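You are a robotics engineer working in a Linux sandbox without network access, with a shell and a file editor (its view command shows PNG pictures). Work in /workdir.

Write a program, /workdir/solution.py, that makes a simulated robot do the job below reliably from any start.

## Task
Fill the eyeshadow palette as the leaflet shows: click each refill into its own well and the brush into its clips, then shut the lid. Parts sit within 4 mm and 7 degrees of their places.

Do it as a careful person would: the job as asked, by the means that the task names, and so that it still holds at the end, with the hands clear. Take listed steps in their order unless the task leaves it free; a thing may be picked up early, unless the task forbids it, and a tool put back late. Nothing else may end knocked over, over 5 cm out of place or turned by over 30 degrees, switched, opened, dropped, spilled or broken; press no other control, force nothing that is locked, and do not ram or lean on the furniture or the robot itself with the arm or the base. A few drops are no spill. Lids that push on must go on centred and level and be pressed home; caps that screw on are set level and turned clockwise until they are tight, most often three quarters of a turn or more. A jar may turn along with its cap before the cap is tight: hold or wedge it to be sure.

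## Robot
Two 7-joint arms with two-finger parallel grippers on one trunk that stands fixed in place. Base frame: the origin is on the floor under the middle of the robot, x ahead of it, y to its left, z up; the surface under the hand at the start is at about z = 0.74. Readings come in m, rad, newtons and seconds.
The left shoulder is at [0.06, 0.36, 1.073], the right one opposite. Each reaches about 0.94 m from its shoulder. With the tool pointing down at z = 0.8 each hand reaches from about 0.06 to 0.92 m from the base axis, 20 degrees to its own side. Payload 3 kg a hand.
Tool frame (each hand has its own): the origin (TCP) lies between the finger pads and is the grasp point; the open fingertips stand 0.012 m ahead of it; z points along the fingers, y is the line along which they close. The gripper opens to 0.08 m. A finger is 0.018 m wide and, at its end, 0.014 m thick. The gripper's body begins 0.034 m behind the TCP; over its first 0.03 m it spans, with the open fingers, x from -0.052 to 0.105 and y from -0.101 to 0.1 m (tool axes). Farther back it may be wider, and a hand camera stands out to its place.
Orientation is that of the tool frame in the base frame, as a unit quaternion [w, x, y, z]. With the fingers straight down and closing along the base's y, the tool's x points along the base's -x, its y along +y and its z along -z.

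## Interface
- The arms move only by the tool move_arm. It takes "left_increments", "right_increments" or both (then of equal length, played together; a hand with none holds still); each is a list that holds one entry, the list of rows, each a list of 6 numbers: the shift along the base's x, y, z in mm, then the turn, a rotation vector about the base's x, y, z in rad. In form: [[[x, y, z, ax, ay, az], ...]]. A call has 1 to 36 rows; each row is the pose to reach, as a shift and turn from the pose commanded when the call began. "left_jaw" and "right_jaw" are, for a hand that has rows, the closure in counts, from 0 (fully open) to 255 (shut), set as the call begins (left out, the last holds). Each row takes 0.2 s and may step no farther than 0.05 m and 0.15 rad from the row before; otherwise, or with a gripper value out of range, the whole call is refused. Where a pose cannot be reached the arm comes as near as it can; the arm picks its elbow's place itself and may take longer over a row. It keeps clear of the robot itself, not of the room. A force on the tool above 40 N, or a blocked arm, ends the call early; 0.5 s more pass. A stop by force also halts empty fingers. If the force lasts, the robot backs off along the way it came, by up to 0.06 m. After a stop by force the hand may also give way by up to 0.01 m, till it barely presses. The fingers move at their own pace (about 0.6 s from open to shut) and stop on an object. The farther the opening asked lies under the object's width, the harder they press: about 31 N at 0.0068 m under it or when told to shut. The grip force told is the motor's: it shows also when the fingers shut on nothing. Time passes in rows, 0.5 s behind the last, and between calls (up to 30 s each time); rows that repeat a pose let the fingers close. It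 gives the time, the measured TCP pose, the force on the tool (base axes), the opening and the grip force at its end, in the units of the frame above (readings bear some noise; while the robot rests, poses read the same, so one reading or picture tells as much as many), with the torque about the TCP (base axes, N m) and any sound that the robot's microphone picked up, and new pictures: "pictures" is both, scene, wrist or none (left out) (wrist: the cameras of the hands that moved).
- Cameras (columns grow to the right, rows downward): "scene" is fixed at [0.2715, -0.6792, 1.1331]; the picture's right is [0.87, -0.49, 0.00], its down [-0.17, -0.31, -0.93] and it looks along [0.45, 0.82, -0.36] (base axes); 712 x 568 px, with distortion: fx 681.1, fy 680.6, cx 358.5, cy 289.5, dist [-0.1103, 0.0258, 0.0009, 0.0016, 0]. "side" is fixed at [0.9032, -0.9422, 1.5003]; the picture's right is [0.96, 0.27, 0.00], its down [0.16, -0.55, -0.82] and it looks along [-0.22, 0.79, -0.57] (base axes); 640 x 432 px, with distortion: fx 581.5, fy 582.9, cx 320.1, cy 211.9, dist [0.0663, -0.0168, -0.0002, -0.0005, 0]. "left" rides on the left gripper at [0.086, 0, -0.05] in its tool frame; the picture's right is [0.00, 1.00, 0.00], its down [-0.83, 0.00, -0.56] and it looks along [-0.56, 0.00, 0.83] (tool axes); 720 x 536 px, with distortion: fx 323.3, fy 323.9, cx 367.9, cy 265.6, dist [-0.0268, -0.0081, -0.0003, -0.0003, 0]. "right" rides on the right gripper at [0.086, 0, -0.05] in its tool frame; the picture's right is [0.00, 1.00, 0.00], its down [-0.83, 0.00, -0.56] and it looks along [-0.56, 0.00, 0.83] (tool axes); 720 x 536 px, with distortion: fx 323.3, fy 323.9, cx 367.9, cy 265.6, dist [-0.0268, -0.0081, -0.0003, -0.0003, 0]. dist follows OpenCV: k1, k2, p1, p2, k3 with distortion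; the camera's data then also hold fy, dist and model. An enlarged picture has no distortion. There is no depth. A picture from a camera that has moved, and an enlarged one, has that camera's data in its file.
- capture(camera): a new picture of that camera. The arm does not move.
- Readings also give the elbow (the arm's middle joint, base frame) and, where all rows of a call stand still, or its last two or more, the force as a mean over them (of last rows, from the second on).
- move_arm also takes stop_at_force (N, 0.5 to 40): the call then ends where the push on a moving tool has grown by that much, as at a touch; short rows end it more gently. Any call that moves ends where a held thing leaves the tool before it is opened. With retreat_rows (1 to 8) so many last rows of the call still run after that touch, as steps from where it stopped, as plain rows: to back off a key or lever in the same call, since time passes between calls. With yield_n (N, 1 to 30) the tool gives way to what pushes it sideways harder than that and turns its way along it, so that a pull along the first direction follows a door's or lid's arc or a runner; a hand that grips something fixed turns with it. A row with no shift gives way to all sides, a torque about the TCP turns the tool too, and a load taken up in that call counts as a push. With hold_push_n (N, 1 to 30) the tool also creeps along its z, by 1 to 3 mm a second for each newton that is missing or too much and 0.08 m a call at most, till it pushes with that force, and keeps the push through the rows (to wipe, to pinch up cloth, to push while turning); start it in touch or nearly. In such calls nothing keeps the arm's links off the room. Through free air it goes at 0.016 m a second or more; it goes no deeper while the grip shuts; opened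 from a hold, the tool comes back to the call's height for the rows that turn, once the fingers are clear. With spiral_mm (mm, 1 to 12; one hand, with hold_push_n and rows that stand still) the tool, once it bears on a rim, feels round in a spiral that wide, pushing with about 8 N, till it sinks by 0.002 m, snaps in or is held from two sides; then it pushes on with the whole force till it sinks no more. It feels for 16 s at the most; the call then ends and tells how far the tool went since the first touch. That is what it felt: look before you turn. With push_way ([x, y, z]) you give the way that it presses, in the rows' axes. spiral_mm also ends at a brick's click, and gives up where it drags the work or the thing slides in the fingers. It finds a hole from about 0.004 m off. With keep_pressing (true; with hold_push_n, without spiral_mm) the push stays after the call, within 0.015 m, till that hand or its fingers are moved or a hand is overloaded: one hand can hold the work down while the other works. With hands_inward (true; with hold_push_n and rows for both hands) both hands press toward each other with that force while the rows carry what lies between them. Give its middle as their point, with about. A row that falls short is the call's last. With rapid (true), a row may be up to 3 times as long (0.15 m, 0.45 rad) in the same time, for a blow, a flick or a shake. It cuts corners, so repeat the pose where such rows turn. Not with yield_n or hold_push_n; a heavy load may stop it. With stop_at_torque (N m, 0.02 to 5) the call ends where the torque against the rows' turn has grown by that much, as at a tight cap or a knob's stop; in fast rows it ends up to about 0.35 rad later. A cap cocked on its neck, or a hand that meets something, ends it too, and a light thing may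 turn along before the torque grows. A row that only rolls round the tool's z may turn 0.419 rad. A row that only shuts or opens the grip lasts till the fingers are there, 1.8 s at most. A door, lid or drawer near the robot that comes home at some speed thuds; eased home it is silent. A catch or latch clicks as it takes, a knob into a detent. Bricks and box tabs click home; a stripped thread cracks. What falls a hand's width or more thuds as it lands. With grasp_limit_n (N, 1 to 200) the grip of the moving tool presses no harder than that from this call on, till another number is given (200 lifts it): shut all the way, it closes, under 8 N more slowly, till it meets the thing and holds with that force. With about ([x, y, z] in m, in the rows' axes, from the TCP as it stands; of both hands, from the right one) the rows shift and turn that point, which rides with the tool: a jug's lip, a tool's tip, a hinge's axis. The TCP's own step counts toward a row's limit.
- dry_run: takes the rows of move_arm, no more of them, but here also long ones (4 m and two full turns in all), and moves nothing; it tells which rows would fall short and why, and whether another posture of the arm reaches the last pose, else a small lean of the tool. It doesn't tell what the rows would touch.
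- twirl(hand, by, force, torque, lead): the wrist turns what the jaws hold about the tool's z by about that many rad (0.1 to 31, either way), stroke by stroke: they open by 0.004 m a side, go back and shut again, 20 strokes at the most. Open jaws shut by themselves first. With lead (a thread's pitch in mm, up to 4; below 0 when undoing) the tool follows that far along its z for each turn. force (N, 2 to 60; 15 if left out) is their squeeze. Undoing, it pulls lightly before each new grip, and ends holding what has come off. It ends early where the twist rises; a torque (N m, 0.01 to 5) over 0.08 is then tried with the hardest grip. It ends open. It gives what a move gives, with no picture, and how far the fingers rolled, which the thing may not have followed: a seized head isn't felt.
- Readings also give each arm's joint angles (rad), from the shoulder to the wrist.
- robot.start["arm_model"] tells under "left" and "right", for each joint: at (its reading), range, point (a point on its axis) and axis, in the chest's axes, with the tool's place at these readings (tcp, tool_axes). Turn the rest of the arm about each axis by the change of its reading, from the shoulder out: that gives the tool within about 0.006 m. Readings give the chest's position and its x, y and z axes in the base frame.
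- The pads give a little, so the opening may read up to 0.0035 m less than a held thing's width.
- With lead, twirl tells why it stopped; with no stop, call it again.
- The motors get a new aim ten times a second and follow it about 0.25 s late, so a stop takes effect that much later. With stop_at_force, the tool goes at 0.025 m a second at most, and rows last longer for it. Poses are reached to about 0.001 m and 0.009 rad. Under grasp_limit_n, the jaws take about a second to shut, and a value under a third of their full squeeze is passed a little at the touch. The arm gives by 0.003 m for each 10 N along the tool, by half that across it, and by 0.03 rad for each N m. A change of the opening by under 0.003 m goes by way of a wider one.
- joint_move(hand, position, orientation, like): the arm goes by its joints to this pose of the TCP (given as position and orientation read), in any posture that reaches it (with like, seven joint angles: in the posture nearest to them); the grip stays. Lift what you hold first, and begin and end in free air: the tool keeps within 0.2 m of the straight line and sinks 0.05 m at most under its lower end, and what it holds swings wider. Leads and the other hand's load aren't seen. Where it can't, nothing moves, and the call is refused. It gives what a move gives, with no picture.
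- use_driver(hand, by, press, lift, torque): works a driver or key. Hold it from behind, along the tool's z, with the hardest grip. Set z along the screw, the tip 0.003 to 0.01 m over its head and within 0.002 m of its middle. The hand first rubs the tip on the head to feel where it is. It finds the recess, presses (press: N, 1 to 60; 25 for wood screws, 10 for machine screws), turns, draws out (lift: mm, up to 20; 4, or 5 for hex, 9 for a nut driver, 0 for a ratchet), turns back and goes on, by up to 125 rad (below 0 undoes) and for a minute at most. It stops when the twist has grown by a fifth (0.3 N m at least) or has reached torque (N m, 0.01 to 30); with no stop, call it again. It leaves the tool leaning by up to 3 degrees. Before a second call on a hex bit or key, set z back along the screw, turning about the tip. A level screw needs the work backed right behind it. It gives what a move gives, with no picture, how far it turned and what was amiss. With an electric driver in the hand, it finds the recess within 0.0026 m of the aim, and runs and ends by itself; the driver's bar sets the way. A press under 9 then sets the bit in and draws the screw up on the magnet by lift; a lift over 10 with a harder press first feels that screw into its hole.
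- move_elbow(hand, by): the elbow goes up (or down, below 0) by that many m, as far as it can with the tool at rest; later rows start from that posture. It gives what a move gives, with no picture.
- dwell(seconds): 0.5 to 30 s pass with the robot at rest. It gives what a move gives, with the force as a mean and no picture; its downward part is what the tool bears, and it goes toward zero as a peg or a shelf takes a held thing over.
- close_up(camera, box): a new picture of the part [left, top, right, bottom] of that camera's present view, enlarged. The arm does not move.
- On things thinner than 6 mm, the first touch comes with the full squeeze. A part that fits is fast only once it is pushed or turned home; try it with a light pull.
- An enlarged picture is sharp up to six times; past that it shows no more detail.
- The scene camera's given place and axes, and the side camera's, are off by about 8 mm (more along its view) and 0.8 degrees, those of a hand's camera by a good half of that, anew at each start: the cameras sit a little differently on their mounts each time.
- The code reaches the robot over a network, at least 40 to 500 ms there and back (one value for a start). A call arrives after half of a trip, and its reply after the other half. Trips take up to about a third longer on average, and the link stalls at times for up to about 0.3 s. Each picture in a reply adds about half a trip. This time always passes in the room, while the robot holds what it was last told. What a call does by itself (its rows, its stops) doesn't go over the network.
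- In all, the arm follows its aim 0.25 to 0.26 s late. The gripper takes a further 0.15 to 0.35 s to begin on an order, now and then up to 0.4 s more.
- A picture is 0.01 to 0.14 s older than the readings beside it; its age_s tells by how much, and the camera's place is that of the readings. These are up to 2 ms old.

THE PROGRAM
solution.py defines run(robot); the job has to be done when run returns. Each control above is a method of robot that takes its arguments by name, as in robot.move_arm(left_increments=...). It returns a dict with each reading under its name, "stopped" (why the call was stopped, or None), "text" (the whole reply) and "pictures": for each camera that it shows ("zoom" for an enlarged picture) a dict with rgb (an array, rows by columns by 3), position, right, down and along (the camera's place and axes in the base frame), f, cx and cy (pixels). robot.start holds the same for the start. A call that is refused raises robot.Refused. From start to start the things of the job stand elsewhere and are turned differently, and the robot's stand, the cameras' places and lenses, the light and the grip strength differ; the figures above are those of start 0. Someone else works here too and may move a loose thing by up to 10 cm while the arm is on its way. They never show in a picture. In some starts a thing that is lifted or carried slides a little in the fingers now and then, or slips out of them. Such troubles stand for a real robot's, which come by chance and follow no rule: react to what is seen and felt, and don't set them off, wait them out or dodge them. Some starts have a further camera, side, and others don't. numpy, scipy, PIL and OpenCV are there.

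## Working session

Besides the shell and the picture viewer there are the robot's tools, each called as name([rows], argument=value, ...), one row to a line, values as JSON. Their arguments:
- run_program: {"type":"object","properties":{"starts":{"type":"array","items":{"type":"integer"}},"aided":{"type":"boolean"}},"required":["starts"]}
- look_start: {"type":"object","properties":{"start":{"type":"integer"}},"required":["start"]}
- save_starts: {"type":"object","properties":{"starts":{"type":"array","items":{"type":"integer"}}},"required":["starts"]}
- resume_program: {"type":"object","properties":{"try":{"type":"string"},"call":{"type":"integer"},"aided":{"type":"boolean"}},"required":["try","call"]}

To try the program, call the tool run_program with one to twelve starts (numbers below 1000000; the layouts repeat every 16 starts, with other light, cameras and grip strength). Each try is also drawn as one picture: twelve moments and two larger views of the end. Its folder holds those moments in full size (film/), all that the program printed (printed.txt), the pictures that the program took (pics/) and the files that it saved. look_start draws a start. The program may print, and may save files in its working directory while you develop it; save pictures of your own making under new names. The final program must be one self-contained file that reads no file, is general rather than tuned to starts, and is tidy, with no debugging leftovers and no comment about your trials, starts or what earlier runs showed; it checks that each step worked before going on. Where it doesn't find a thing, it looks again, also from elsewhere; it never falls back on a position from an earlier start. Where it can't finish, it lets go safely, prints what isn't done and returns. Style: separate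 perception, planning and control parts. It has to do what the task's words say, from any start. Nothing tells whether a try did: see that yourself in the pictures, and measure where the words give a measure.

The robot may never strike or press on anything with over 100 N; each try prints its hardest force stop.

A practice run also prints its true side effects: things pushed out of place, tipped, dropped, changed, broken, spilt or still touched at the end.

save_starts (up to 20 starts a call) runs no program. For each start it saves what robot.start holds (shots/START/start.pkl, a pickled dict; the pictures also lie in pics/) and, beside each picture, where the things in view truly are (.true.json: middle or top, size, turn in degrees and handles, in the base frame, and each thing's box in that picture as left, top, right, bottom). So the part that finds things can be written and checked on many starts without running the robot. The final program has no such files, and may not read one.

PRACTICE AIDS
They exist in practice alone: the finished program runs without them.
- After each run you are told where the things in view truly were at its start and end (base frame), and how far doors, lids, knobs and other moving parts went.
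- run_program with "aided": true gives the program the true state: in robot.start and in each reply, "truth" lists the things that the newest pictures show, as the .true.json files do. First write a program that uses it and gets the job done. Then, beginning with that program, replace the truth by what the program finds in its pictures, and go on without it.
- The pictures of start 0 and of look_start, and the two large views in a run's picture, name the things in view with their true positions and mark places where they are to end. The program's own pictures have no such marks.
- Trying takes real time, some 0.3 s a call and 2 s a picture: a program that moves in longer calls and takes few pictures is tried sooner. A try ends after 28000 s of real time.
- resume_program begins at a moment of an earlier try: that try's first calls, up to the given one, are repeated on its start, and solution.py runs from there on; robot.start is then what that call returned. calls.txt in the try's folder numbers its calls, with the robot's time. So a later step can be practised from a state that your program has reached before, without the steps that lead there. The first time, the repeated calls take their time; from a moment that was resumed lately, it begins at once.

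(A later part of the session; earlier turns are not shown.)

View /workdir/runs/031_start87/film.png

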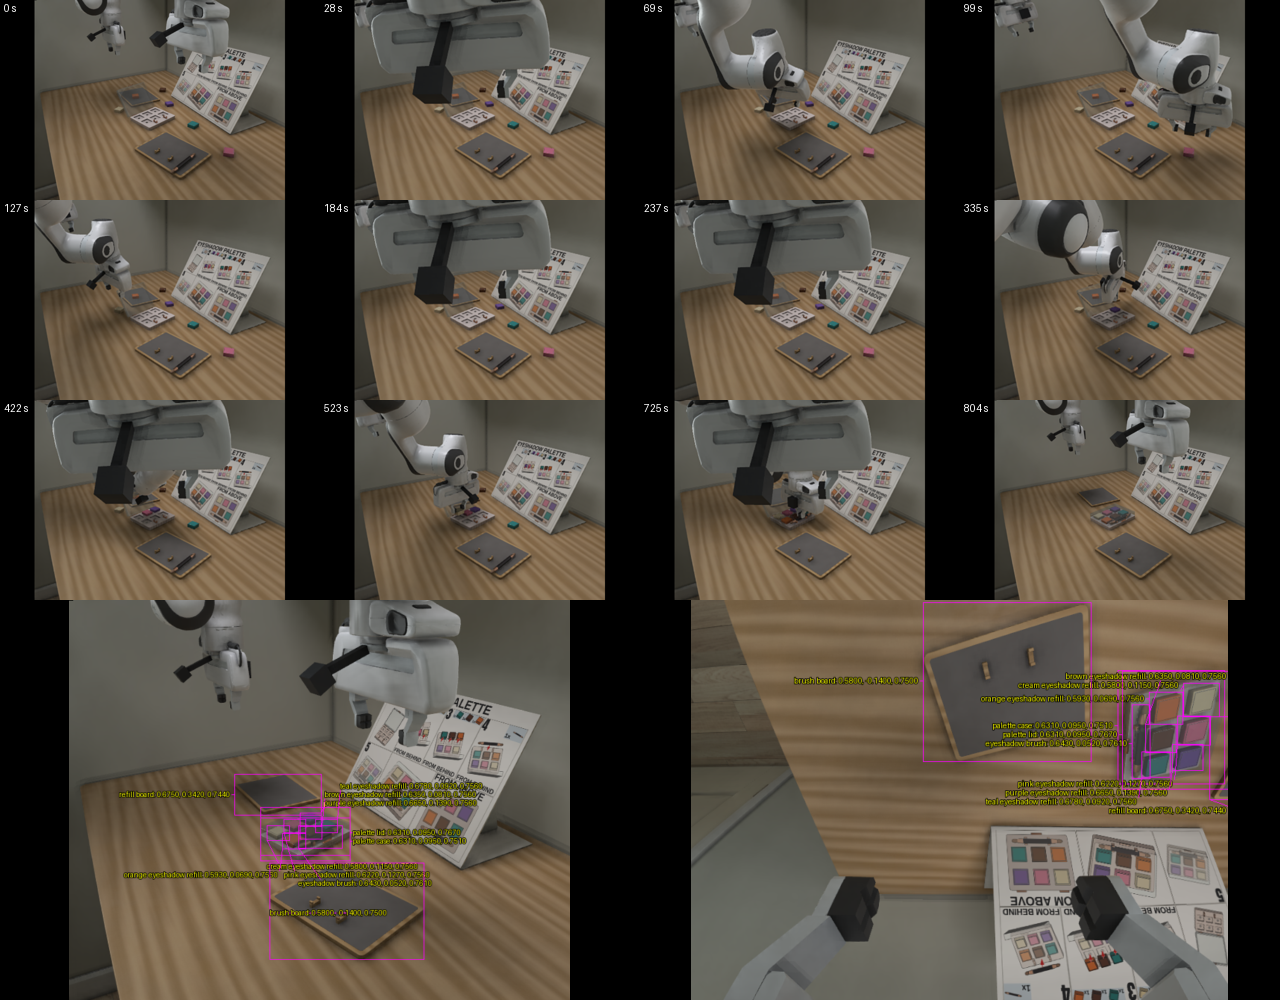

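```bash
cd /workdir; cat src/4_job.py
```

```text
# ======================================================================================
# The job.
# ======================================================================================

SURVEYS = [{"left": [(0.55, 0.27, 1.12, 0, 0.2, 0), (0.66, 0.33, 1.08, 0, -0.05, 0)],
            "right": [(0.55, -0.17, 1.12, 0, 0.2, 0), (0.66, -0.22, 1.08, 0, -0.05, 0)]},
           {"left": [(0.66, 0.42, 1.06, 0.15, 0.1, -0.8), (0.62, 0.1, 1.06, 0, 0.35, -0.3)],
            "right": [(0.66, -0.35, 1.06, -0.15, 0.1, 0.8), (0.68, -0.05, 1.06, 0, 0.1, 0.2)]}]
ATTEMPTS = 14
TROUBLES = (Setback, ValueError, ArithmeticError, cv2.error)        # a fit or a plan may also fail numerically


class Job:
    def __init__(self, robot):
        self.link = Link(robot)
        self.arms = {hand: Arm(self.link, hand) for hand in HANDS}
        self.home = self.stances()
        self.world = World()
        self.busy = None            # the hand that works; the other one is parked
        self.held = None            # the name of the part in the busy hand, and its grip
        self.calibrated = False
        self.unsure = set()         # things that may not be where the world has them
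        self.picks = {name: [] for name in PARTS}       # the picks that were tried
        self.means = {name: [] for name in PARTS}       # and the means of getting at each part
        self.alarms = set()         # the errands on which the case has seemed to have moved
        self.presses = 0            # the presses in vain since the last pick

    @property
    def arm(self):
        return self.arms[self.busy]

    def stances(self):
        return {hand: arm.stance for hand, arm in self.arms.items()}

    # ---- getting about ---------------------------------------------------------------

    def park(self, hand):
        self.busy = hand
        if effort(self.arm.stance, PARKED[hand]) > 0.02:
            self.travel(PARKED[hand], WIDEST)
        if abs(self.arm.joints[2]) > 0.3:
            self.arm.unwind()

    def use(self, hand):
        """Makes a hand the busy one, after parking the other."""
        self.park(other_hand(hand))
        if abs(self.arms[hand].joints[2]) > 0.9:
            self.park(hand)
        self.busy = hand

    def travel(self, goal, opening=None):
        """Takes the busy hand to a stance by a free path, and its fingers to an opening."""
        name, grip = self.held or (None, None)
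        held = Box(grip, part_box(name).half) if name else None
        obstacles = self.world.obstacles(name)
        if opening is not None and slack(self.busy, self.arm.stance, opening, obstacles)[0][0] < 0:
            self.arm.move(backed(self.arm.stance, 0.02), SLOW)
        path = plan_path(self.busy, self.arm.stance, goal, max(self.arm.opening, opening or 0), obstacles, held)
        if path is None:
            raise Setback(f"no free path for the {self.busy} hand")
        for stance in path:
            self.arm.move(stance, CARRYING if name else FAST, opening)
            if name and not self.arm.holds(name):
                raise Setback(f"the {name} slipped out of the fingers")
        if opening is not None and abs(self.arm.opening - opening) > 2 * MM:
            self.arm.set_fingers(opening)

    def rise(self):
        """Lifts a low hand above the lid's height, wherever the case may stand by now."""
        clear = self.world.table + CASE_HEIGHT + LID_LENGTH + BACK_OFF
        if self.busy and self.arm.stance[2] < clear:
            with suppress(Setback):
                self.travel(np.r_[self.arm.stance[:2], clear, self.arm.stance[3:]])

    def descend(self, stance):
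        """The last stretch to a stance; tells whether nothing was felt in the way."""
        self.arm.move(backed(stance, BACK_OFF / 2), SLOW)
        return self.arm.move(stance, CREEPING * 1.5, stop_at_force=7)

    def back_off(self):
        self.arm.move(backed(self.arm.stance), SLOW)

    # ---- finding things --------------------------------------------------------------

    def survey(self, round_):
        """Whole views of the table from both hands; from other places in every other round."""
        views = []
        for hand in sorted(HANDS, key=lambda hand: hand != self.busy):
            self.use(hand)
            for stance in SURVEYS[round_ % len(SURVEYS)][hand]:
                self.travel(np.array(stance), WIDEST)
                views.append(self.arm.look())
        return views

    def find_case(self, views):
        world = self.world
        for spot in spot_case(self.overview_of(views)):
            self.use("left" if spot[1, 3] > 0 else "right")
            self.travel(viewing_stance(self.busy, origin(spot), 0.34, 0, -0.1), WIDEST)
            case, agreeing = orient_case(self.arm.look_at(origin(spot), 0.11), spot, world.seated)
            if agreeing > 0.6:
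                return case
        raise Setback("the case was not found")

    def calibrate_cameras(self):
        cases = []
        for hand in sorted(HANDS, key=lambda hand: hand != self.busy):
            self.use(hand)
            views = []
            for stance in plan_calibration(self.world, hand):
                self.travel(stance, WIDEST)
                views.append(self.arm.look_at(origin(self.world.case), 0.1))
            case, agreeing = calibrate(views, self.world.case) if len(views) > 2 else (None, 0)
            if agreeing <= 0.6:
                raise Setback(f"the {hand} camera could not be calibrated on the case")
            cases.append(case)
        self.world.case = frame((origin(cases[0]) + origin(cases[1])) / 2, cases[1][:3, :3])
        self.world.table = self.world.case[2, 3] - CASE_HEIGHT

    def overview_of(self, views):
        leaflet = [] if self.world.leaflet is None else leaflet_boxes(self.world.leaflet)
        return Overview(views, self.world.table, grown(leaflet, 6 * MM))

    def explore(self, round_):
        """Finds the leaflet, the case, the boards and the parts, or those of them that have moved."""
        world = self.world
        self.unsure.add(CASE)
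        self.rise()
        views = self.survey(round_)
        if not self.calibrated:
            self.find_surroundings(views)
        world.case = self.find_case(views)
        if not self.calibrated:
            self.calibrate_cameras()
            self.find_surroundings(views)
            self.calibrated = True
        overview = self.overview_of(views)
        world.boards = find_boards(overview)
        self.unsure.discard(CASE)
        spots = {name: self.spots_of(overview, name) for name in PARTS if name not in world.seated}
        leftness = {name: found[0][1, 3] if found else 0 for name, found in spots.items()}
        for name in sorted(spots, key=leftness.get, reverse=self.busy == "left"):
            known = [world.loose[name]] if name in world.loose else []
            if name in self.unsure or not any(distance_between(a, b) < 0.015 for a in known for b in spots[name]):
                self.examine(name, spots[name] + known + [world.seat(name)] * bool(self.picks[name]), round_ > 0)

    def find_surroundings(self, views):
        overview = Overview(views, self.world.table)
        self.world.wall, self.world.leaflet = find_wall(overview), find_leaflet(overview)
        if self.world.leaflet is None:
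            raise Setback("the leaflet was not found")

    @staticmethod
    def spots_of(overview, name):
        return spot_brush(overview) if name == BRUSH else spot_refill(overview, name)

    def close_view(self, point, radius, other_eye=None):
        """An enlarged picture of the surroundings of a point; None if no hand can get one."""
        hand, stance = plan_look(self.world, point, self.stances(), self.busy, other_eye)
        if hand is None:
            return None
        self.use(hand)
        self.travel(stance, WIDEST)
        return self.arm.look_at(point, radius)

    def pose_near(self, name, spot, thorough):
        """The pose of a part that lies near a spot, from close views; None if it isn't seen."""
        radius = 0.075 if name == BRUSH else 0.045
        screens, views = self.world.low_things(name), []
        for _ in range(2 if thorough or name == BRUSH else 1):
            view = self.close_view(origin(spot), radius, origin(views[0].pose) if views else None)
            if view is None:
                break
            views.append(view)
            pose = None if name == BRUSH else fit_refill(view, name, spot, screens)
            if pose is not None:
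                return pose
        if name == BRUSH:
            return fit_brush(views, spot) if views else None
        standing = (fit_standing_refill(view, name, spot, self.world.table, screens) for view in views)
        return next((pose for pose in standing if pose is not None), None)

    def examine(self, name, spots, thorough=True):
        """Looks at the spots in turn until the part is found; tells whether it was."""
        self.world.loose.pop(name, None)
        for spot in spots:
            pose = self.pose_near(name, spot, thorough)
            if pose is not None and 2 * MM < pose[2, 3] - self.world.table < 45 * MM:
                self.world.loose[name] = self.world.settled(name, pose)
                self.unsure.discard(name)
                return True
        return False

    def locate(self, name, round_):
        """Makes sure where a part lies: where it was last, or else anywhere on the table."""
        if name in self.unsure and name in self.world.loose:
            self.examine(name, [self.world.loose[name]])
        if name not in self.world.loose or CASE in self.unsure:
            self.explore(round_)
        if name not in self.world.loose:
            raise Setback(f"the {name} was not found")

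    def check_case(self, round_):
        view = self.close_view(origin(self.world.case), 0.1)
        case, agreeing = search_case(view, self.world.case, self.world.seated) if view else (None, 0)
        if agreeing > 0.5:
            self.world.case = case
            self.unsure.discard(CASE)
        else:
            self.explore(round_)

    def watch_case(self, errand):
        """The parked hand looks whether the case has been moved; it may raise one alarm for each errand."""
        view = self.arms[other_hand(self.busy)].look_at(origin(self.world.case), 0.09)
        screens = grown(self.arm.boxes(), 5 * MM)
        if errand not in self.alarms and case_has_moved(view, self.world.case, self.world.seated, screens):
            self.raise_alarm(errand)

    def raise_alarm(self, errand):
        self.alarms.add(errand)
        self.unsure.add(CASE)
        raise Setback("the case is no longer where it was")

    def measure(self, name, near, radius=0.04):
        """The pose of a part close to the fingers, and the view that shows it."""
        view = self.arm.look_at(origin(near), max(radius, 0.055) if name == BRUSH else radius)
        if name == BRUSH:
            return fit_brush([view], near), view
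        pose = fit_refill(view, name, near, self.world.low_things(name))
        return track_refill(view, near, self.world.low_things(name)) if pose is None else pose, view

    # ---- moving a part ---------------------------------------------------------------

    def pick(self, name, option):
        """Takes a part up, after one more look at it from just above."""
        self.picks[name].append(option)
        self.presses = 0
        self.use(option.hand)
        self.travel(backed(option.stance), option.opening)
        self.unsure.add(name)
        self.watch_case(name)
        pose, _ = self.measure(name, self.world.loose[name])
        if pose is None:
            del self.world.loose[name]
            raise Setback(f"the {name} is no longer where it was")
        self.world.loose[name] = pose
        shallower = [(shift(z=lift * MM) @ pose, lift) for lift in (0, 0.5, 1, 1.5)]
        final, = pick_options(self.world, name, self.busy, shallower, [(option.grip, 0)],
                              near=option.stance, keep_yaw=True)
        if not np.isfinite(final.cost) or effort(final.stance, option.stance) > 0.02:
            raise Setback(f"the {name} lies otherwise than expected")
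        if abs(final.opening - option.opening) > 2 * MM:
            self.arm.set_fingers(final.opening)
        if not self.descend(final.stance) and effort(self.arm.stance, final.stance) > 2 * MM:
            raise Setback(f"the fingers met something on the way to the {name}")
        self.arm.unload()
        self.held = name, option.grip
        self.link.sounds.clear()
        self.arm.set_fingers(0)
        self.back_off()
        if not self.arm.holds(name):
            raise Setback(f"the fingers missed the {name}")

    def let_go(self, opening):
        name, grip = self.held
        self.world.loose[name] = self.arm.tool @ grip
        self.arm.unload()
        self.arm.set_fingers(max(opening, self.arm.opening + 5 * MM))
        self.held = None
        self.back_off()

    def lay_down(self, attitudes):
        name, grip = self.held
        option = rest_options(self.world, name, self.busy, [grip], attitudes, self.arm.stance)[0]
        if not np.isfinite(option.cost):
            raise Setback(f"there is no place for the {name}")
        self.travel(backed(option.stance))
        self.descend(option.stance)
        self.let_go(option.opening)

    def shove(self, name, shove):
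        self.use(shove.hand)
        self.travel(backed(shove.stance), 0)
        self.unsure.add(name)
        self.descend(shove.stance)
        if shove.from_above:
            self.arm.drag(np.r_[shove.way, 0, 0, 0])
        else:
            self.arm.move(shove.stance + np.r_[shove.way, 0, 0, 0], CREEPING * 2, stop_at_force=7)
        self.world.loose[name] = shift(*(self.arm.stance - shove.stance)[:2]) @ self.world.loose[name]
        self.back_off()

    def aim_at_seat(self, name, near):
        """Measures the held part and the case in one picture; gives the way to let go, from there."""
        world = self.world
        pose, view = self.measure(name, self.arm.tool @ self.held[1], 0.055)
        if pose is None or abs((inverse(self.arm.tool) @ pose)[1, 3]) > 3 * MM:
            raise Setback(f"the {name} is not seen between the fingers")
        self.held = name, inverse(self.arm.tool) @ pose
        case, agreeing = fit_case(view, world.case, world.seated, [Box(pose, part_box(name).half + MM)])
        if agreeing < (0.5 if name in self.alarms else 0.66):
            self.raise_alarm(name)
        world.case = case
        option = seat_options(world, name, self.busy, [self.held[1]], np.arange(0, 5, 0.5), near=near, keep_yaw=True)[0]
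        if not np.isfinite(option.cost) or effort(option.stance, near) > 0.06:
            raise Setback(f"the {name} sits too badly in the fingers")
        return option

    def set_in(self, name):
        """Carries the held part to its seat, lines it up by sight and lets it go."""
        option = seat_options(self.world, name, self.busy, [self.held[1]], near=self.arm.stance)[0]
        self.travel(option.stance + np.r_[0, 0, 0.02, 0, 0, 0])
        option = self.aim_at_seat(name, option.stance)
        self.arm.move(option.stance + np.r_[0, 0, 0.008, 0, 0, 0], SLOW)
        for look in range(6):
            self.arm.move(option.stance, CREEPING)
            option = self.aim_at_seat(name, option.stance)
            miss = inverse(tools_at(option.stance)[0] @ option.grip) @ self.arm.tool @ option.grip
            beside = length(miss[:2, 3] * [0.3 if name == BRUSH else 1, 1])
            if beside < 0.7 * MM and abs(yaw_of(miss)) < DEG and miss[2, 3] < (1 + 0.5 * look) * MM:
                break
        self.let_go(option.opening)
        pose, _ = self.measure(name, self.world.seat(name))
        if pose is None:
            raise Setback(f"the {name} is not seen in its seat")
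        self.world.loose[name] = pose
        self.unsure.discard(name)

    def click_home(self, name):
        """Presses a part that lies at its seat until it snaps; one that lies a little aside is slid in first."""
        hand, stance = plan_press(self.world, name, self.stances(), self.busy)
        if hand is None:
            raise Setback(f"no hand can press the {name}")
        self.use(hand)
        self.travel(backed(stance, 0.015), 0)
        self.unsure.add(name)
        self.presses += 1
        self.arm.move(stance, SLOW)
        slide = slide_to_seat(self.world, name)
        if slide is not None:
            self.arm.drag(slide)
        for force in (4, 8):
            self.arm.press(-UP, 0.014, force)
            if self.link.heard("snap", "click"):
                break
        self.back_off()
        if not self.link.heard("snap", "click"):
            raise Setback(f"the {name} did not snap in")
        self.link.sounds.clear()
        del self.world.loose[name]
        self.world.seated.append(name)
        self.presses = 0

    def fetch(self, name, attempt):
        """Takes a part to its seat, or else nearer to that: out of a corner, or to where a better grip is had."""
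        means, plan = choose_means(self.world, name, self.busy, self.picks[name], self.means[name])
        if plan is None:
            raise Setback(f"no hand can get at the {name}")
        self.means[name].append(means)
        if isinstance(plan, Shove):
            self.shove(name, plan)
            return
        self.swing_lid(attempt, LID_RAISED if means == "raise the lid" else LID_OPEN)
        self.pick(name, plan.pick)
        if plan.attitudes is None:
            self.set_in(name)
        else:
            self.lay_down(plan.attitudes)

    def fill(self, name, attempt):
        """One try at getting a part from where it lies into its seat."""
        self.locate(name, attempt)
        if not lies_at_seat(self.world, name) or self.presses >= 3:
            self.fetch(name, attempt)
        if name not in self.unsure and lies_at_seat(self.world, name):
            self.click_home(name)

    # ---- the lid ---------------------------------------------------------------------

    def begin_stroke(self, strokes, attempt, opening):
        """Takes a hand to the first stance of a stroke, another one at each attempt; gives the rest."""
        if not strokes:
            raise Setback("no hand can get at the lid")
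        stroke = strokes[attempt % len(strokes)]
        self.use(stroke.hand)
        self.travel(stroke.entry, opening)
        self.watch_case(LID)
        if not self.arm.move(stroke.stances[0], CREEPING * 1.5, stop_at_force=7):
            self.arm.move(stroke.entry, SLOW)
            raise Setback("the fingers met something on the way to the lid")
        return stroke

    def sweep(self, stances):
        for stretch in np.array_split(stances, len(stances) // 16 + 1):
            if self.arm.play(tools_at(stretch), stop_at_force=12):
                raise Setback("the lid does not give way")

    def swing_lid(self, attempt, angle):
        """Open fingers go along with the lid until it is wide open; to raise it they come back pinching it."""
        if list(self.world.lid_angles) == [angle]:
            return
        stroke = self.begin_stroke(plan_swings(self.world), attempt, WALL_OPENING)
        self.world.lid_angles = np.linspace(LID_RAISED, LID_OPEN, 4)
        try:
            self.sweep(stroke.stances[1:])
            if angle == LID_RAISED:
                self.arm.set_fingers(0, grasp_limit_n=GENTLE_GRIP)
                if self.arm.opening < 0.8 * MM:
                    raise Setback("the fingers missed the lid")
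            self.sweep(stroke.stances[-2::-1])
        finally:
            self.arm.set_fingers(WALL_OPENING, grasp_limit_n=FULL_GRIP)
            self.arm.move(stroke.entry, SLOW)
        self.world.lid_angles = [angle]

    def shut_lid(self, attempt):
        """Pushes the lid down from behind until it clicks; a lid too near the leaflet is raised first."""
        self.check_case(attempt)
        pushes = plan_pushes(self.world, LID_OPEN)
        if not pushes or pushes[0].cost > 0.4 and attempt % 2 == 0:
            self.swing_lid(attempt // 2, LID_RAISED)
            pushes = plan_pushes(self.world, LID_RAISED)
        stroke = self.begin_stroke(pushes, attempt // 2, 0)
        self.world.lid_angles = np.linspace(0, LID_OPEN, 10)
        self.link.sounds.clear()
        self.sweep(stroke.stances[1:-1])
        for force in (5, 10):
            self.arm.press(-UP, 0.014, force)
            if self.link.heard("snap", "click"):
                break
        down = abs(self.arm.stance[2] - stroke.stances[-1][2]) < 2.5 * MM
        self.back_off()
        if not (down and self.link.heard("snap", "click")):
            raise Setback("the lid did not click shut")
        self.world.lid_angles = [0]

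    # ---- the whole -------------------------------------------------------------------

    def recover(self):
        """After a setback the hand comes clear; what it still holds is laid down, or set down where it is."""
        if self.held and not self.arm.holds(self.held[0]):
            self.world.loose[self.held[0]] = self.arm.tool @ self.held[1]
            self.world.loose[self.held[0]][2, 3] = self.world.table + 0.01
            self.held = None
        if self.busy and self.arm.stalls > 1:
            self.arm.unwind()
        if self.busy and self.arm.stance[2] < self.world.table + 0.045:
            self.back_off()
        if self.held:
            try:
                self.lay_down(FROM_SIDE + FROM_BACK)
            except Setback:
                self.set_down()

    def set_down(self):
        if self.held:
            self.arm.move(np.r_[self.arm.stance[:2], self.world.table, self.arm.stance[3:]], SLOW, stop_at_force=3)
            self.let_go(0)

    def persist(self, step, done):
        """Repeats a step, with the number of the attempt, until it is done."""
        troubled = False
        for attempt in range(ATTEMPTS):
            try:
                if troubled:
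                    self.recover()
                troubled = False
                step(attempt)
            except TROUBLES as trouble:
                print(f"setback: {trouble}")
                troubled = True
            if done():
                return True
        return False

    def do(self):
        """Does the steps in their order; gives those that are not done."""
        world = self.world
        steps = [("finding the things", self.explore, lambda: self.calibrated)]
        steps += [(f"putting in the {name}", partial(self.fill, name), partial(world.seated.__contains__, name))
                  for name in PARTS]
        steps += [("shutting the lid", self.shut_lid, lambda: max(world.lid_angles) == 0)]
        for index, (title, step, done) in enumerate(steps):
            if not self.persist(step, done):
                return [title for title, _, _ in steps[index:]]
            print(f"done: {title}")
        return []

    def finish(self):
        """Takes both hands back to where they began."""
        self.recover()
        self.park(self.busy)
        for hand in HANDS:
            self.busy = hand
            self.travel(self.home[hand], WIDEST)


def run(robot):
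    job = Job(robot)
    left_over = job.do()
    try:
        job.finish()
    except TROUBLES as trouble:
        print(f"setback: {trouble}")
    print("not done: " + ", ".join(left_over) if left_over else "the palette is filled and shut")
```

```bash
cd /workdir; ls runs/031_start87; grep -n -i -E "stop|heard" runs/031_start87/calls.txt | cut -c1-260 | head -60; echo; sed -n 1,5p runs/031_start87/calls.txt | cut -c1-300
```

```text
calls.txt
film
film.png
pics
printed.txt
solution.py

1 3.7 s move_arm
2 4.9 s joint_move
3 7.0 s move_arm
4 7.2 s capture
5 9.4 s move_arm
```

```bash
cd /workdir; cat src/2_planning.py
```

```text
# ======================================================================================
# Planning.  A stance is x, y, z of the TCP, the tool's lean from upright (a level rotation
# vector) and its yaw, which counts whole turns as the wrist does.  A grip is the pose of
# a part in the tool's frame.
# ======================================================================================

HANDS = ("left", "right")
SHOULDERS = {"left": np.array([0.06, 0.36, 1.073]), "right": np.array([0.06, -0.36, 1.073])}
UPPER_ARM, FOREARM, FOREARM_CRANK, LONGEST_STRETCH = 0.3266, 0.3928, 0.2116, 0.708
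WRIST_OFFSET, HAND_LENGTH, FOREARM_HALF = 0.088, 0.207, np.array([0.2, 0.1, 0.055])
ROLL_MIDDLE, ROLL_PLAY = {"left": -np.pi / 4, "right": np.pi / 4}, 2.75
MOST_TWIST = 2.5
DOWNWARD = np.diag([-1.0, 1.0, -1.0, 1.0])
MARGINS = np.array([0.8] * 2 + [2] * 2 + [5] * len(HAND_BOXES) + [10]) * MM   # tips, shanks, hand, forearm
AMPLE, WIDEST = 12 * MM, 80 * MM
BACK_OFF = 34 * MM

Posture = namedtuple("Posture", "wrist to_elbow twist roll stretch")
Option = namedtuple("Option", "cost hand grip stance opening")
Transfer = namedtuple("Transfer", "pick attitudes")     # how the part is laid down; None if it goes to its seat
Shove = namedtuple("Shove", "cost hand stance way from_above")
Stroke = namedtuple("Stroke", "cost hand entry stances")


class World:
    """What is known of the things on the table."""

    def __init__(self):
        self.table, self.wall = TABLE_HEIGHT, NEAREST_WALL
        self.case = self.leaflet = None
        self.lid_angles = [LID_OPEN]        # more than one while it is not known how far the lid has gone
        self.boards = []
        self.loose = {}
        self.seated = []

    def with_lid(self, *angles):
        other = copy.copy(self)
        other.lid_angles = angles
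        return other

    def seat(self, name):
        return self.case @ seat_of(name)

    def on_board(self, pose):
        """Whether the middle of a part is over a board."""
        return blocked(origin(pose) + UP, (origin(pose) - UP)[None], grown(self.boards, -3 * MM))[0]

    def settled(self, name, pose):
        """A measured pose of a part, raised if it is sunk into the table or a board."""
        lowest = self.table + self.on_board(pose) * BOARD_HEIGHT + part_box(name).half[2] - MM
        return shift(z=max(lowest - pose[2, 3], 0)) @ pose

    def tall_things(self, without=None):
        boxes = [] if self.leaflet is None else leaflet_boxes(self.leaflet)
        if self.case is None or without == LID:
            return boxes
        return boxes + [lid_box(lid_frame(self.case, angle)) for angle in self.lid_angles]

    def low_things(self, without=None):
        parts = {**self.loose, **{name: self.seat(name) for name in self.seated}}
        return (self.boards + ([] if self.case is None else case_boxes(self.case))
                + [Box(pose, part_box(name).half) for name, pose in parts.items() if name != without])

    def things(self, without=None):
        return self.tall_things(without) + self.low_things(without)

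    def obstacles(self, without=None):
        """The things and the room: the table, the wall on its left, the wall and the shelf behind it."""
        corner = shift(0.8 if self.leaflet is None else self.leaflet[0, 3], self.wall, self.table)
        spans = [((-700, 400), (-1500, 0), (-100, 0)), ((-1100, 400), (0, 100), (0, 1000)),
                 ((210, 400), (-1500, 0), (0, 1000)), ((30, 400), (-1500, 0), (600, 1000))]
        return self.things(without) + [box(*span, corner) for span in spans]


# ---- stances, reach and clearance ----------------------------------------------------

def other_hand(hand):
    return HANDS[1 - HANDS.index(hand)]


def tools_at(stances):
    stances = np.atleast_2d(stances)
    lean = Rotation.from_rotvec(np.c_[stances[:, 3:5], np.zeros(len(stances))])
    tools = np.tile(np.eye(4), (len(stances), 1, 1))
    tools[:, :3, :3] = (lean * Rotation.from_rotvec(np.outer(stances[:, 5], UP))).as_matrix()
    tools[:, :3, 3] = stances[:, :3]
    return tools @ DOWNWARD


def bearing(hand, points):
    away = np.asarray(points)[..., :2] - SHOULDERS[hand][:2]
    return np.arctan2(away[..., 1], away[..., 0])


def postures(hand, tools):
    """How the arm stands at these poses of the tool, with its elbow in the upright plane: the wrist's place from
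    the shoulder, the direction from there to the elbow, the forearm's twist and the hand's roll.  The forearm
    does not twist for a hand that is nearly in line with it.  The stretch is the least of any posture."""
    fingers = tools[:, :3, 2]
    flange = tools[:, :3, 3] - HAND_LENGTH * fingers - SHOULDERS[hand]
    least_stretch = length(flange - WRIST_OFFSET * unit(flange - fingers * dot(flange, fingers)[:, None]))
    outward = unit(flange * [1, 1, 0])
    for _ in range(5):
        wrist = flange - WRIST_OFFSET * outward
        stretch, ahead = length(wrist), unit(wrist * [1, 1, 0])
        at_wrist = np.arccos(np.clip((stretch ** 2 + FOREARM ** 2 - UPPER_ARM ** 2) / (2 * stretch * FOREARM), -1, 1))
        slope = (np.arcsin(wrist[:, 2] / stretch) - at_wrist)[:, None]
        forearm = np.cos(slope - FOREARM_CRANK) * ahead + np.sin(slope - FOREARM_CRANK) * UP
        outward = forearm + 0.18 * outward
        outward = unit(outward - fingers * dot(outward, fingers)[:, None])
    untwisted = unit(np.cross(fingers, np.cross(UP, ahead)))
    outward = np.where(dot(forearm, outward)[:, None] > 0.18, outward, untwisted)
    roll = np.arctan2(-dot(outward, tools[:, :3, 1]), -dot(outward, tools[:, :3, 0]))
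    twisted = np.arccos(np.clip(dot(outward, untwisted), -1, 1))
    return Posture(wrist, -np.cos(slope) * ahead - np.sin(slope) * UP, twisted,
                   ROLL_MIDDLE[hand] + wrapped(roll - ROLL_MIDDLE[hand]), least_stretch)


def stances_of(hand, tools, roll=None):
    """The stances for poses of the tool; the roll of the wrist, if it is known, settles the whole turns."""
    tools = np.reshape(tools, (-1, 4, 4))
    lean = unit(np.cross(UP, -tools[:, :3, 2])) * np.arccos(np.clip(-tools[:, 2, 2:3], -1, 1))
    ahead = Rotation.from_rotvec(-lean).apply(-tools[:, :3, 0])
    about = bearing(hand, tools[:, :3, 3]) + (postures(hand, tools).roll if roll is None else roll)
    return np.c_[tools[:, :3, 3], lean[:, :2], about + wrapped(np.arctan2(ahead[:, 1], ahead[:, 0]) - about)]


def backed(stances, distance=BACK_OFF):
    """The stances drawn back, half along the fingers and half upward."""
    away = unit(UP - tools_at(stances)[:, :3, 2]) * distance
    return np.reshape(np.atleast_2d(stances) + np.c_[away, 0 * away], np.shape(stances))


def arm_at(hand, tools):
    """How much the arm has to spare (m) at these poses of the tool, and the poses of its forearm."""
    wrist, to_elbow, twisted, roll, stretch = postures(hand, tools)
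    spare = np.min([LONGEST_STRETCH - stretch, 0.1 * (ROLL_PLAY - np.abs(roll - ROLL_MIDDLE[hand])),
                    0.1 * (MOST_TWIST - twisted)], 0)
    across = unit(np.cross(UP, wrist))
    forearms = np.tile(np.eye(4), (len(tools), 1, 1))
    forearms[:, :3] = np.stack([to_elbow, across, np.cross(to_elbow, across),
                                SHOULDERS[hand] + wrist + 0.15 * to_elbow], 2)
    return spare, forearms


def gaps(poses, halves, obstacles):
    """For boxes at poses[i, j] with halves[j], the gap to the nearest obstacle, up to twice AMPLE."""
    result = np.full(poses.shape[:2], 2 * AMPLE)
    extents = (np.abs(poses[..., :3, :3]) @ halves[..., None])[..., 0] + 2 * AMPLE
    for pose, half in obstacles:
        near = (np.abs(poses[..., :3, 3] - pose[:3, 3]) < extents + np.abs(pose[:3, :3]) @ half).all(-1)
        if near.any():
            found = separation(poses[near], halves[near.nonzero()[1]], pose[None].repeat(near.sum(), 0), half[None])
            result[near] = np.minimum(result[near], found)
    return result


def slack(hand, stances, opening, obstacles, held=None):
    """How much room (m) is left beyond the margins at each stance, and how much reach."""
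    tools = tools_at(stances)
    spare, forearms = arm_at(hand, tools)
    boxes = finger_boxes(opening) + HAND_BOXES
    poses, halves = [tools @ b.pose for b in boxes] + [forearms], [b.half for b in boxes] + [FOREARM_HALF]
    margins = MARGINS
    if held is not None:
        poses, halves, margins = poses + [tools @ held.pose], halves + [held.half], np.r_[margins, 2 * MM]
    room = np.full(len(tools), -1.0)
    if (spare >= 0).any():
        room[spare >= 0] = (gaps(np.stack(poses, 1)[spare >= 0], np.array(halves), obstacles) - margins).min(1)
    return room, spare


def strain(room, spare):
    """The cost of being close to an obstacle or to the end of the arm's reach."""
    cost = 0.25 * np.clip(1 - room / 0.003, 0, 1) + 0.3 * np.clip(1 - spare / 0.025, 0, 1)
    return np.where((room >= 0) & (spare >= 0), cost, np.inf)


def cheapest_first(plans):
    return sorted((plan for plan in plans if np.isfinite(plan.cost)), key=lambda plan: plan.cost)


def approach_strain(hand, stances, opening, obstacles):
    """strain at the stances, or infinity where the hand can't come to them from BACK_OFF."""
    cost = strain(*slack(hand, stances, opening, obstacles))
    for distance in (BACK_OFF, BACK_OFF / 2):
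        free = np.isfinite(cost)
        if free.any():
            cost[free] += 0.3 * strain(*slack(hand, backed(stances[free], distance), opening, obstacles))
    return cost


# ---- paths ---------------------------------------------------------------------------

def effort(a, b):
    return length(b[..., :3] - a[..., :3]) + 0.1 * length(b[..., 3:] - a[..., 3:])


def densified(stances, step=0.008):
    pieces = [np.linspace(a, b, int(effort(a, b) / step) + 2) for a, b in zip(stances, stances[1:])]
    return np.concatenate(pieces)


def detours(hand, start, goal):
    """Lists of stances that may lead from one stance to another."""
    def raised(stance, height, pull=0.0):
        inward = unit((SHOULDERS[hand] - stance[:3]) * [1, 1, 0]) * pull
        return np.r_[stance[:2] + inward[:2], max(stance[2], height), stance[3:]]

    yield [start, goal]
    low = max(start[2], goal[2])
    for height in {low, low + 0.015, max(low, 0.85), max(low, 0.9), max(low, 0.96), max(low, 1.08)}:
        for pull_start, pull_goal in itertools.product((0, 0.06, 0.14), repeat=2):
            yield [start, raised(start, height, pull_start), raised(goal, height, pull_goal), goal]
        over_start, over_goal = raised(start, height), raised(goal, height)
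        yield [start, over_start, np.r_[over_goal[:5], start[5]], over_goal, goal]
        yield [start, over_start, np.r_[over_start[:5], goal[5]], over_goal, goal]
    for angle in np.arange(8) * np.pi / 4:
        way = np.array([np.cos(angle), np.sin(angle), 0, 0, 0, 0])
        aside = start + 0.025 * way
        for height in {low, max(low, 0.9), max(low, 0.93)}:
            yield [start, aside, raised(aside, height), raised(goal, height), goal]
        for distance, turned in itertools.product((0.08, 0.16, 0.25), (0, 1)):
            via = np.r_[goal[:2], low + 0.004, start[3:] + turned * (goal - start)[3:]] + distance * way
            if via[0] > 0.38:
                yield [start, raised(start, low), via, goal]
                yield [start, raised(start, low), via, np.r_[via[:3], goal[3:]], goal]


def plan_path(hand, start, goal, opening, obstacles, held=None):
    """A free path as a list of stances; a part is carried as low as it can be.  None if there is none."""
    def cost(path):
        path = np.array(path)
        return effort(path[:-1], path[1:]).sum() + 0.01 * len(path) + (held is not None) * 4 * path[:, 2].max()

    ends = np.array([start, goal])
    room_at_ends, spare_at_ends = slack(hand, ends, opening, obstacles, held)
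    for wanted, path in itertools.product((0.6 * AMPLE, 0.25 * AMPLE), sorted(detours(hand, start, goal), key=cost)):
        stances = densified(path)
        room, spare = slack(hand, stances, opening, obstacles, held)
        from_ends = effort(stances[:, None], ends)
        if ((room >= np.minimum(wanted, (room_at_ends - MM + 0.12 * from_ends).min(1))).all()
                and (spare >= np.minimum(0, (spare_at_ends - MM + 0.05 * from_ends).min(1))).all()):
            return [b for a, b in zip(path, path[1:]) if effort(a, b) > 1e-6]
    return None


# ---- looking -------------------------------------------------------------------------

EYE = np.array([0.086, 0, -0.05])


def viewing_stance(hand, point, distance, swing, pitch, roll=0.0, aside=0.0):
    """The stance from which the hand's camera has a point in view, ahead of the fingers."""
    axes = turn(z=bearing(hand, point) + swing) @ turn(y=pitch) @ turn(x=roll) @ DOWNWARD
    sight = unit(np.array([-0.56, aside, 0.83])) * distance
    return stances_of(hand, shift(*point) @ axes @ shift(*-(EYE + sight)))[0]


def eyes_at(stances):
    return (tools_at(stances) @ np.r_[EYE, 1])[:, :3]


def plan_calibration(world, hand):
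    """Stances that show the case from sides as different as the arm allows."""
    chosen = []
    for swing, pitch, roll, aside in ((0, -0.4, 0, 0), (1.1, 0.1, 0.3, 0.35), (0.5, 0.45, 0, 0),
                                      (-0.5, 0.4, -0.25, 0.3), (-1.1, 0, -0.3, -0.35), (-0.2, -0.15, 0.35, -0.4)):
        stances = np.array([viewing_stance(hand, origin(world.case), distance, swing * share, pitch * share - outward,
                                           roll * share, aside)
                            for share in (1, 0.6) for outward in (0, 0.2, 0.4) for distance in (0.2, 0.24, 0.29, 0.34)])
        room, spare = slack(hand, stances, 0.08, grown(world.obstacles(), 0.02))
        chosen += list(stances[(room >= 0) & (spare >= 0) & (stances[:, 2] > world.table + 0.09)][:1])
    return chosen


def plan_look(world, point, stances_now, busy, other_eye=None):
    """The hand and stance for a close, slanting look at a point; from another side than other_eye, if given."""
    best = (np.inf, None, None)
    settings = np.array(list(itertools.product((0.17, 0.22, 0.3), np.arange(-3, 3.1, 0.5), (0.15, -0.1, -0.35))))
    for hand in stances_now:
        stances = np.array([viewing_stance(hand, point, *setting) for setting in settings])
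        room, spare = slack(hand, stances, 0.08, grown(world.obstacles(), 0.015))
        eyes = eyes_at(stances)
        cost = (strain(room, spare) + 3 * settings[:, 0] + np.abs(settings[:, 2] + 0.1) + 0.4 * (hand != busy)
                + 0.6 * effort(stances, stances_now[hand]))
        around = point + CORNERS * [0.02, 0.02, 0]
        cost += [2 * blocked(eye, around, world.tall_things()).mean() for eye in eyes]
        if other_eye is not None:
            cost += 4 * np.clip(0.7 - angle_between(eyes - point, other_eye - point), 0, 1)
        if cost.min() < best[0]:
            best = cost.min(), hand, stances[cost.argmin()]
    return best[1:]


# ---- picking and placing -------------------------------------------------------------
< truncated lines 299-403 >
...ngth((origin(spot) - shoulder)[:2]) for shoulder in SHOULDERS.values())
        return length(origin(spot) - near[:3]) + distance_between(spot, world.case) + 4 * max(farthest - 0.74, 0)

    spots, yaws = sorted(free_spots(world, name), key=detour), np.arange(0, 360, 30) * DEG
    poses = [(resting(name, spot @ turn(z=yaw), attitude), cost + detour(spot))
             for spot in spots[:3] + spots[6:30:8] for yaw in yaws for attitude, cost in attitudes]
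    if not poses:
        return [Option(np.inf, hand, grip, near, WIDEST) for grip in grips]
    return options(world, name, hand, poses, [(grip, 0) for grip in grips], [(width_of(name) + 8 * MM, 0)], near)


def rated_picks(world, name, hand, grips, tried, near=None):
    """Ways to take a part up where it lies; those that were tried before cost more."""
    picks = pick_options(world, name, hand, [(world.loose[name], 0)], grips, near=near)
    return [pick._replace(cost=pick.cost + 0.6 * sum(hand == old.hand and effort(old.stance, pick.stance) < 0.02
                                                     for old in tried)) for pick in picks]


def plan_relay(world, name, tried):
    """The pick after which a part can be laid down in the open, a quarter turn nearer to upright if it
    has fallen over.  None if there is none."""
    facing = 1 if name == BRUSH else world.loose[name][2, 2]
    if facing > 0.6:
        grips, attitudes = grips_for(name) + (end_grips() if name == BRUSH else []), UPRIGHT
    elif facing > -0.6:
        grips, attitudes = corner_grips(name), FROM_SIDE
    else:
        plain = [(grip_at(name, 0, depth), 1.6 / depth) for depth in (9, 4.2)]
        grips, attitudes = from_below(corner_grips(name) + plain), FROM_BACK
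    best = np.inf, None
    for hand in HANDS:
        picks = cheapest_first(rated_picks(world, name, hand, grips, tried))[:4 if facing > 0.6 else None]
        if picks:
            places = rest_options(world, name, hand, [pick.grip for pick in picks], attitudes, picks[0].stance)
            for pick, place in zip(picks, places):
                if pick.cost + place.cost < best[0]:
                    best = pick.cost + place.cost, Transfer(pick, attitudes)
    return best[1]


def plan_transfer(world, name, busy, tried):
    """The next pick of a loose part: for its seat if one grip serves both ends well, otherwise for a
    spot from which one does.  None if no hand can take it up."""
    if name != BRUSH and world.loose[name][2, 2] <= 0.6:
        return plan_relay(world, name, tried)
    grips = [(grip, cost) for grip, cost in grips_for(name) if in_sight(grip)]
    picks, places = [], []
    for hand in HANDS:
        places += seat_options(world, name, hand, [grip for grip, _ in grips])
        near = min(places[-len(grips):], key=lambda place: place.cost).stance
        picks += rated_picks(world, name, hand, grips, tried, near)
    pick_costs = np.array([pick.cost + 0.1 * (pick.hand != busy) for pick in picks])
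    place_costs = np.array([place.cost for place in places])
    direct = pick_costs + place_costs
    in_two_goes = pick_costs.min() + (place_costs + [cost for _, cost in grips] * len(HANDS)).min()
    if not np.isfinite(direct.min()):
        return plan_relay(world, name, tried)
    worth_two_goes = direct.min() > in_two_goes + 0.45 + 0.3 * len(tried)
    return worth_two_goes and plan_relay(world, name, tried) or Transfer(picks[direct.argmin()], None)


# ---- pressing and shoving with shut fingers ------------------------------------------

def leaning_tools(most, step):
    """Axes of the tool at all yaws and leaning all ways up to an angle, with a cost for each."""
    leans = [lean for lean in itertools.product(np.arange(-most, most + 1, step) * DEG, repeat=2)
             if np.hypot(*lean) <= (most + step / 2) * DEG]
    tools = tools_at([(0, 0, 0, *lean, yaw) for lean in leans for yaw in np.arange(0, 360, 15) * DEG])
    return tools, np.arccos(np.clip(-tools[:, 2, 2], -1, 1)) + np.abs(tools[:, 2, :2]).min(1)


def tips_on_top(name, pose, axes):
    """The poses at which the lowest part of the fingertips is just above the middle of a part's top."""
    half = part_box(name).half
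    rise = half[2] if name == BRUSH else half[np.abs(pose[2, :3]).argmax()] / np.abs(pose[2, :3]).max()
    lowest = np.c_[-np.clip(axes[:, 2, :2] / 0.03, -1, 1) * [8 * MM, 13 * MM], np.full(len(axes), FINGERTIP)]
    tools = axes.copy()
    tools[:, :3, 3] = origin(pose) + (rise + 2 * MM) * UP - (axes[:, :3, :3] @ lowest[..., None])[..., 0]
    return tools


def tips_beside(name, pose, way, axes):
    """The poses at which the fingertips stand ready to push a part this way: low behind the brush, or
    high behind a refill that stands on its side."""
    behind, above = (BRUSH_RADIUS + 2 * MM, -3 * MM) if name == BRUSH else (REFILL_HALF[2] + 5 * MM, 9 * MM)
    corners = (CORNERS * [9, 14.5, 3] + [0, 0, 9]) * MM @ axes[:, :3, :3].transpose(0, 2, 1)
    tools = axes.copy()
    tools[:, :3, 3] = origin(pose) - np.outer(behind + (corners @ way).max(1), way)
    tools[:, 2, 3] += above - corners[..., 2].min(1)
    return tools


def plan_press(world, name, stances_now, busy):
    """The hand and stance with which to press on a part; None for both if there are none."""
    axes, costs = leaning_tools(32, 8)
    best = np.inf, None, None
    for hand in HANDS:
        stances = stances_of(hand, tips_on_top(name, world.loose[name], axes))
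        cost = (costs + approach_strain(hand, stances, 0, world.obstacles(name)) + 0.3 * (hand != busy)
                + 0.02 * np.abs(stances[:, 5] - stances_now[hand][5]))
        if cost.min() < best[0]:
            best = cost.min(), hand, stances[cost.argmin()]
    return best[1:]


def offset_from_seat(world, name):
    """How far a loose part lies from its seat, along the seat's axes, and how far it is turned from it."""
    miss = inverse(world.seat(name)) @ world.loose[name]
    turned = (np.arccos(min(1, abs(miss[0, 0]))) if name == BRUSH
              else max(abs(wrapped(yaw_of(miss), np.pi / 2)), angle_between(miss[:3, 2], UP)))
    return origin(miss), turned


def lies_at_seat(world, name):
    """Whether a loose part needs no more than to be slid and pressed."""
    offset, turned = offset_from_seat(world, name)
    return length(offset[:2] / ((25, 3) if name == BRUSH else (8, 8))) < MM and offset[2] < 8 * MM and turned < 15 * DEG


def slide_to_seat(world, name):
    """The change of stance that centres the brush in its clips, or slides a refill off the rim of its
    well and a little farther; None if there is no need."""
    seat, pose = world.seat(name), world.loose[name]
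    offset, _ = offset_from_seat(world, name)
    if name == BRUSH:
        return np.r_[-offset[0] * seat[:3, 0], 0, 0, 0] if abs(offset[0]) > 1.6 * MM else None
    way = (origin(seat) - origin(pose)) * [1, 1, 0]
    turning = wrapped(yaw_of(seat) - yaw_of(pose), np.pi / 2)
    return np.r_[way + unit(way) * MM, 0, 0, turning] if offset[2] > 2.5 * MM else None


def worth_of_shove(world, name, way):
    """What it costs to take a part up after it has slid along a way; infinity if it would hit something."""
    pose = world.loose[name]
    path = np.array([shift(*way * share + 1.5 * MM * UP) @ pose for share in np.linspace(0, 1, 12)])[:, None]
    room = gaps(path, part_box(name).half[None], world.things(name))[:, 0]
    if room.min() < min(room[0], 2 * MM) - 0.5 * MM:
        return np.inf
    ends = [shift(*way * share) @ pose @ turn(z=yaw) for share, yaw in ((0.75, -0.15), (1, 0.15))]
    grips = [(grip, cost) for grip, cost in grips_for(name) if cost < 0.85]
    if name != BRUSH and pose[2, 2] < -0.6:
        grips = from_below(corner_grips(name))
    picks = [min(pick.cost for hand in HANDS for pick in pick_options(world, name, hand, [(end, 0)], grips))
             for end in ends]
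    nearer = length(origin(ends[1])[:2] - [0.5, 0]) - length(origin(pose)[:2] - [0.5, 0])
    return np.mean(np.minimum(picks, 3 + 10 * nearer)) + 3 * length(way)


def shove_along(world, name, heading, from_above, bound):
    """The best shove of a part in a direction that costs less than a bound; None if there is none."""
    pose, obstacles, best = world.loose[name], world.obstacles(name), None
    if from_above:
        axes, costs = leaning_tools(50, 10)
        tools = tips_on_top(name, shift(*6 * MM * heading) @ pose, axes)
    else:
        axes, costs = leaning_tools(12, 6)
        tools = tips_beside(name, pose, heading, axes)
    ways = np.outer((0, 0.04) if world.on_board(pose) else (0, 0.04, 0.08, 0.135), heading)   # a board may slide along
    worths = [worth_of_shove(world, name, way) for way in ways[1:]]
    for hand in HANDS if min(worths) < bound else ():
        stances = stances_of(hand, tools)
        cost = costs + approach_strain(hand, stances, 0, obstacles) + from_above * (0.5 + world.on_board(pose))
        for done, way, worth in zip(ways, ways[1:], worths):
            for step in np.linspace(done, way, 4)[1:]:
                free = np.isfinite(cost)
                if free.any():
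                    cost[free] += 0.1 * strain(*slack(hand, stances[free] + np.r_[step, 0, 0, 0], 0, obstacles))
            if cost.min() + worth < bound:
                bound = cost.min() + worth
                best = Shove(bound, hand, stances[cost.argmin()], way, from_above)
    return best


def plan_shove(world, name):
    """How to bring out a part that no grip reaches: by dragging it with the fingertips on its top, or
    by raking the brush sideways.  None if it can't be done."""
    pose, best = world.loose[name], None
    if (np.abs(apply(inverse(world.case), origin(pose))[:2]) < CASE_HALF).all():
        return None
    for turned in range(0, 360, 90 if name == BRUSH else 20):
        heading = turn(z=yaw_of(pose) + turned * DEG)[:3, 0]
        from_above = name != BRUSH or turned % 180 == 0
        best = shove_along(world, name, heading, from_above, best.cost if best else np.inf) or best
    return best


def plan_topple(world, name):
    """How to tip a refill that stands on its side over on to its underside; None if that can't be done."""
    pose, obstacles = world.loose[name], world.obstacles(name)
    if name == BRUSH or abs(pose[2, 2]) > 0.3:
        return None
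    way = unit(pose[:3, 2] * [-1, -1, 0]) * 24 * MM
    fallen = level(*origin(pose) + way - 7 * MM * UP, np.arctan2(way[1], way[0]))
    cramped = gaps(fallen[None, None], REFILL_HALF[None], obstacles).min() < 0
    axes, costs = leaning_tools(24, 12)
    tools, shoves = tips_beside(name, pose, unit(way), axes), []
    for hand in HANDS:
        stances = stances_of(hand, tools)
        cost = costs + sum(approach_strain(hand, at, 0, obstacles) for at in (stances, stances + np.r_[way, 0, 0, 0]))
        shoves.append(Shove(cost.min() + 1.5 * cramped, hand, stances[cost.argmin()], way, False))
    return next(iter(cheapest_first(shoves)), None)


# ---- the lid -------------------------------------------------------------------------

LID_RAISED, WALL_OPENING = 85 * DEG, 16 * MM


def lid_gap(tools, lids, boxes):
    """The gaps between boxes that ride on the tools and the lid at these frames."""
    lid = lid_box(np.eye(4))
    return np.min([separation(tools @ b.pose, b.half[None], lids @ lid.pose, lid.half[None]) for b in boxes], 0)


def behind_lid(lids, axes, aside):
    """The poses at which shut fingers with these axes reach over the lid's edge and just touch its
    outside.  They start deep and slide toward the edge; sliding the other way would jam the lid."""
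    overhang = np.clip(lids[:, :3, 2] @ axes[:3, 2], 0, 1)
    tools = np.tile(axes @ shift(z=-FINGERTIP), (len(lids), 1, 1))
    tools[:, :3, 3] += [apply(lid, (depth - LID_LENGTH, aside, LID_THICKNESS))
                        for lid, depth in zip(lids, 14 * MM * np.sqrt(1 - overhang ** 2))]
    for step in 0.02 * 0.5 ** np.arange(9):
        tools[:, :3, 3] -= np.sign(lid_gap(tools, lids, finger_boxes(0)))[:, None] * step * lids[:, :3, 2]
    return tools


def stroke_along(world, hand, entry, tools, lids, opening, cost):
    stances = stances_of(hand, [entry, *tools])
    room, spare = slack(hand, stances, opening, world.obstacles(LID))
    room = min(room.min(), lid_gap(tools, lids, HAND_BOXES).min() - 5 * MM)
    cost += strain(room, spare.min()) if np.abs(np.diff(stances[:, 5])).max() < 1 else np.inf
    return Stroke(cost, hand, stances[0], stances[1:])


def plan_pushes(world, start):
    """Ways to push the lid shut from behind, from an angle on."""
    lids = np.array([lid_frame(world.case, angle) for angle in np.linspace(start + 6 * DEG, 0, 45)])
    strokes = []
    for hand, quarter, lean, aside in itertools.product(HANDS, range(4), (0, 10 * DEG, 20 * DEG), (0, -0.03, 0.03)):
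        way = bearing(hand, origin(world.case))
        axes = turn(lean * np.sin(way), -lean * np.cos(way)) @ turn(z=yaw_of(world.case) + quarter * np.pi / 2)
        tools = behind_lid(lids, axes @ DOWNWARD, aside)
        cost = lean + 5 * abs(aside) + 0.1 * (quarter % 2)
        strokes.append(stroke_along(world, hand, tools[0] @ shift(z=-BACK_OFF), tools, lids, 0, cost))
    return cheapest_first(strokes)


def plan_swings(world):
    """Ways to hold the lid by a side wall, from inside, all the way from raised to open."""
    lids = np.array([lid_frame(world.case, angle) for angle in np.linspace(LID_RAISED, LID_OPEN, 16)])
    strokes = []
    for hand, side, slant, flip in itertools.product(HANDS, (-1, 1), np.array([25, 35, 45]) * DEG, (0, np.pi)):
        tip = shift(36 * MM - LID_LENGTH, side * (CASE_HALF[1] - MM), 13 * MM - 9 * MM * np.sin(slant))
        hold = tip @ turn(y=slant) @ turn(z=flip) @ shift(z=-FINGERTIP)
        entry = lids[0] @ shift(z=-0.028) @ hold
        strokes.append(stroke_along(world, hand, entry, lids @ hold, lids, WALL_OPENING, abs(slant - 40 * DEG)))
    return cheapest_first(strokes)


# ---- the choice of means -------------------------------------------------------------

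def choose_means(world, name, busy, tried, used):
    """Whether to take a part as it lies, topple it, raise the lid to get at it, or shove it out first; and
    the plan for that, which is None if nothing will do.  Means that were used before cost more."""
    transfer, topple = plan_transfer(world.with_lid(LID_OPEN), name, busy, tried), plan_topple(world, name)
    choices = [(transfer.pick.cost if transfer else np.inf, "take", transfer),
               (topple.cost if topple else np.inf, "topple", topple)]
    if min(cost for cost, _, _ in choices) > 1.2:
        relay = plan_relay(world.with_lid(LID_RAISED), name, tried) if plan_swings(world) else None
        shove = plan_shove(world, name)
        choices += [(relay.pick.cost + 1 if relay else np.inf, "raise the lid", relay),
                    (shove.cost + 0.4 if shove else np.inf, "shove", shove)]
    return min(choices, key=lambda choice: choice[0] + 0.3 * used.count(choice[1]))[1:]
```

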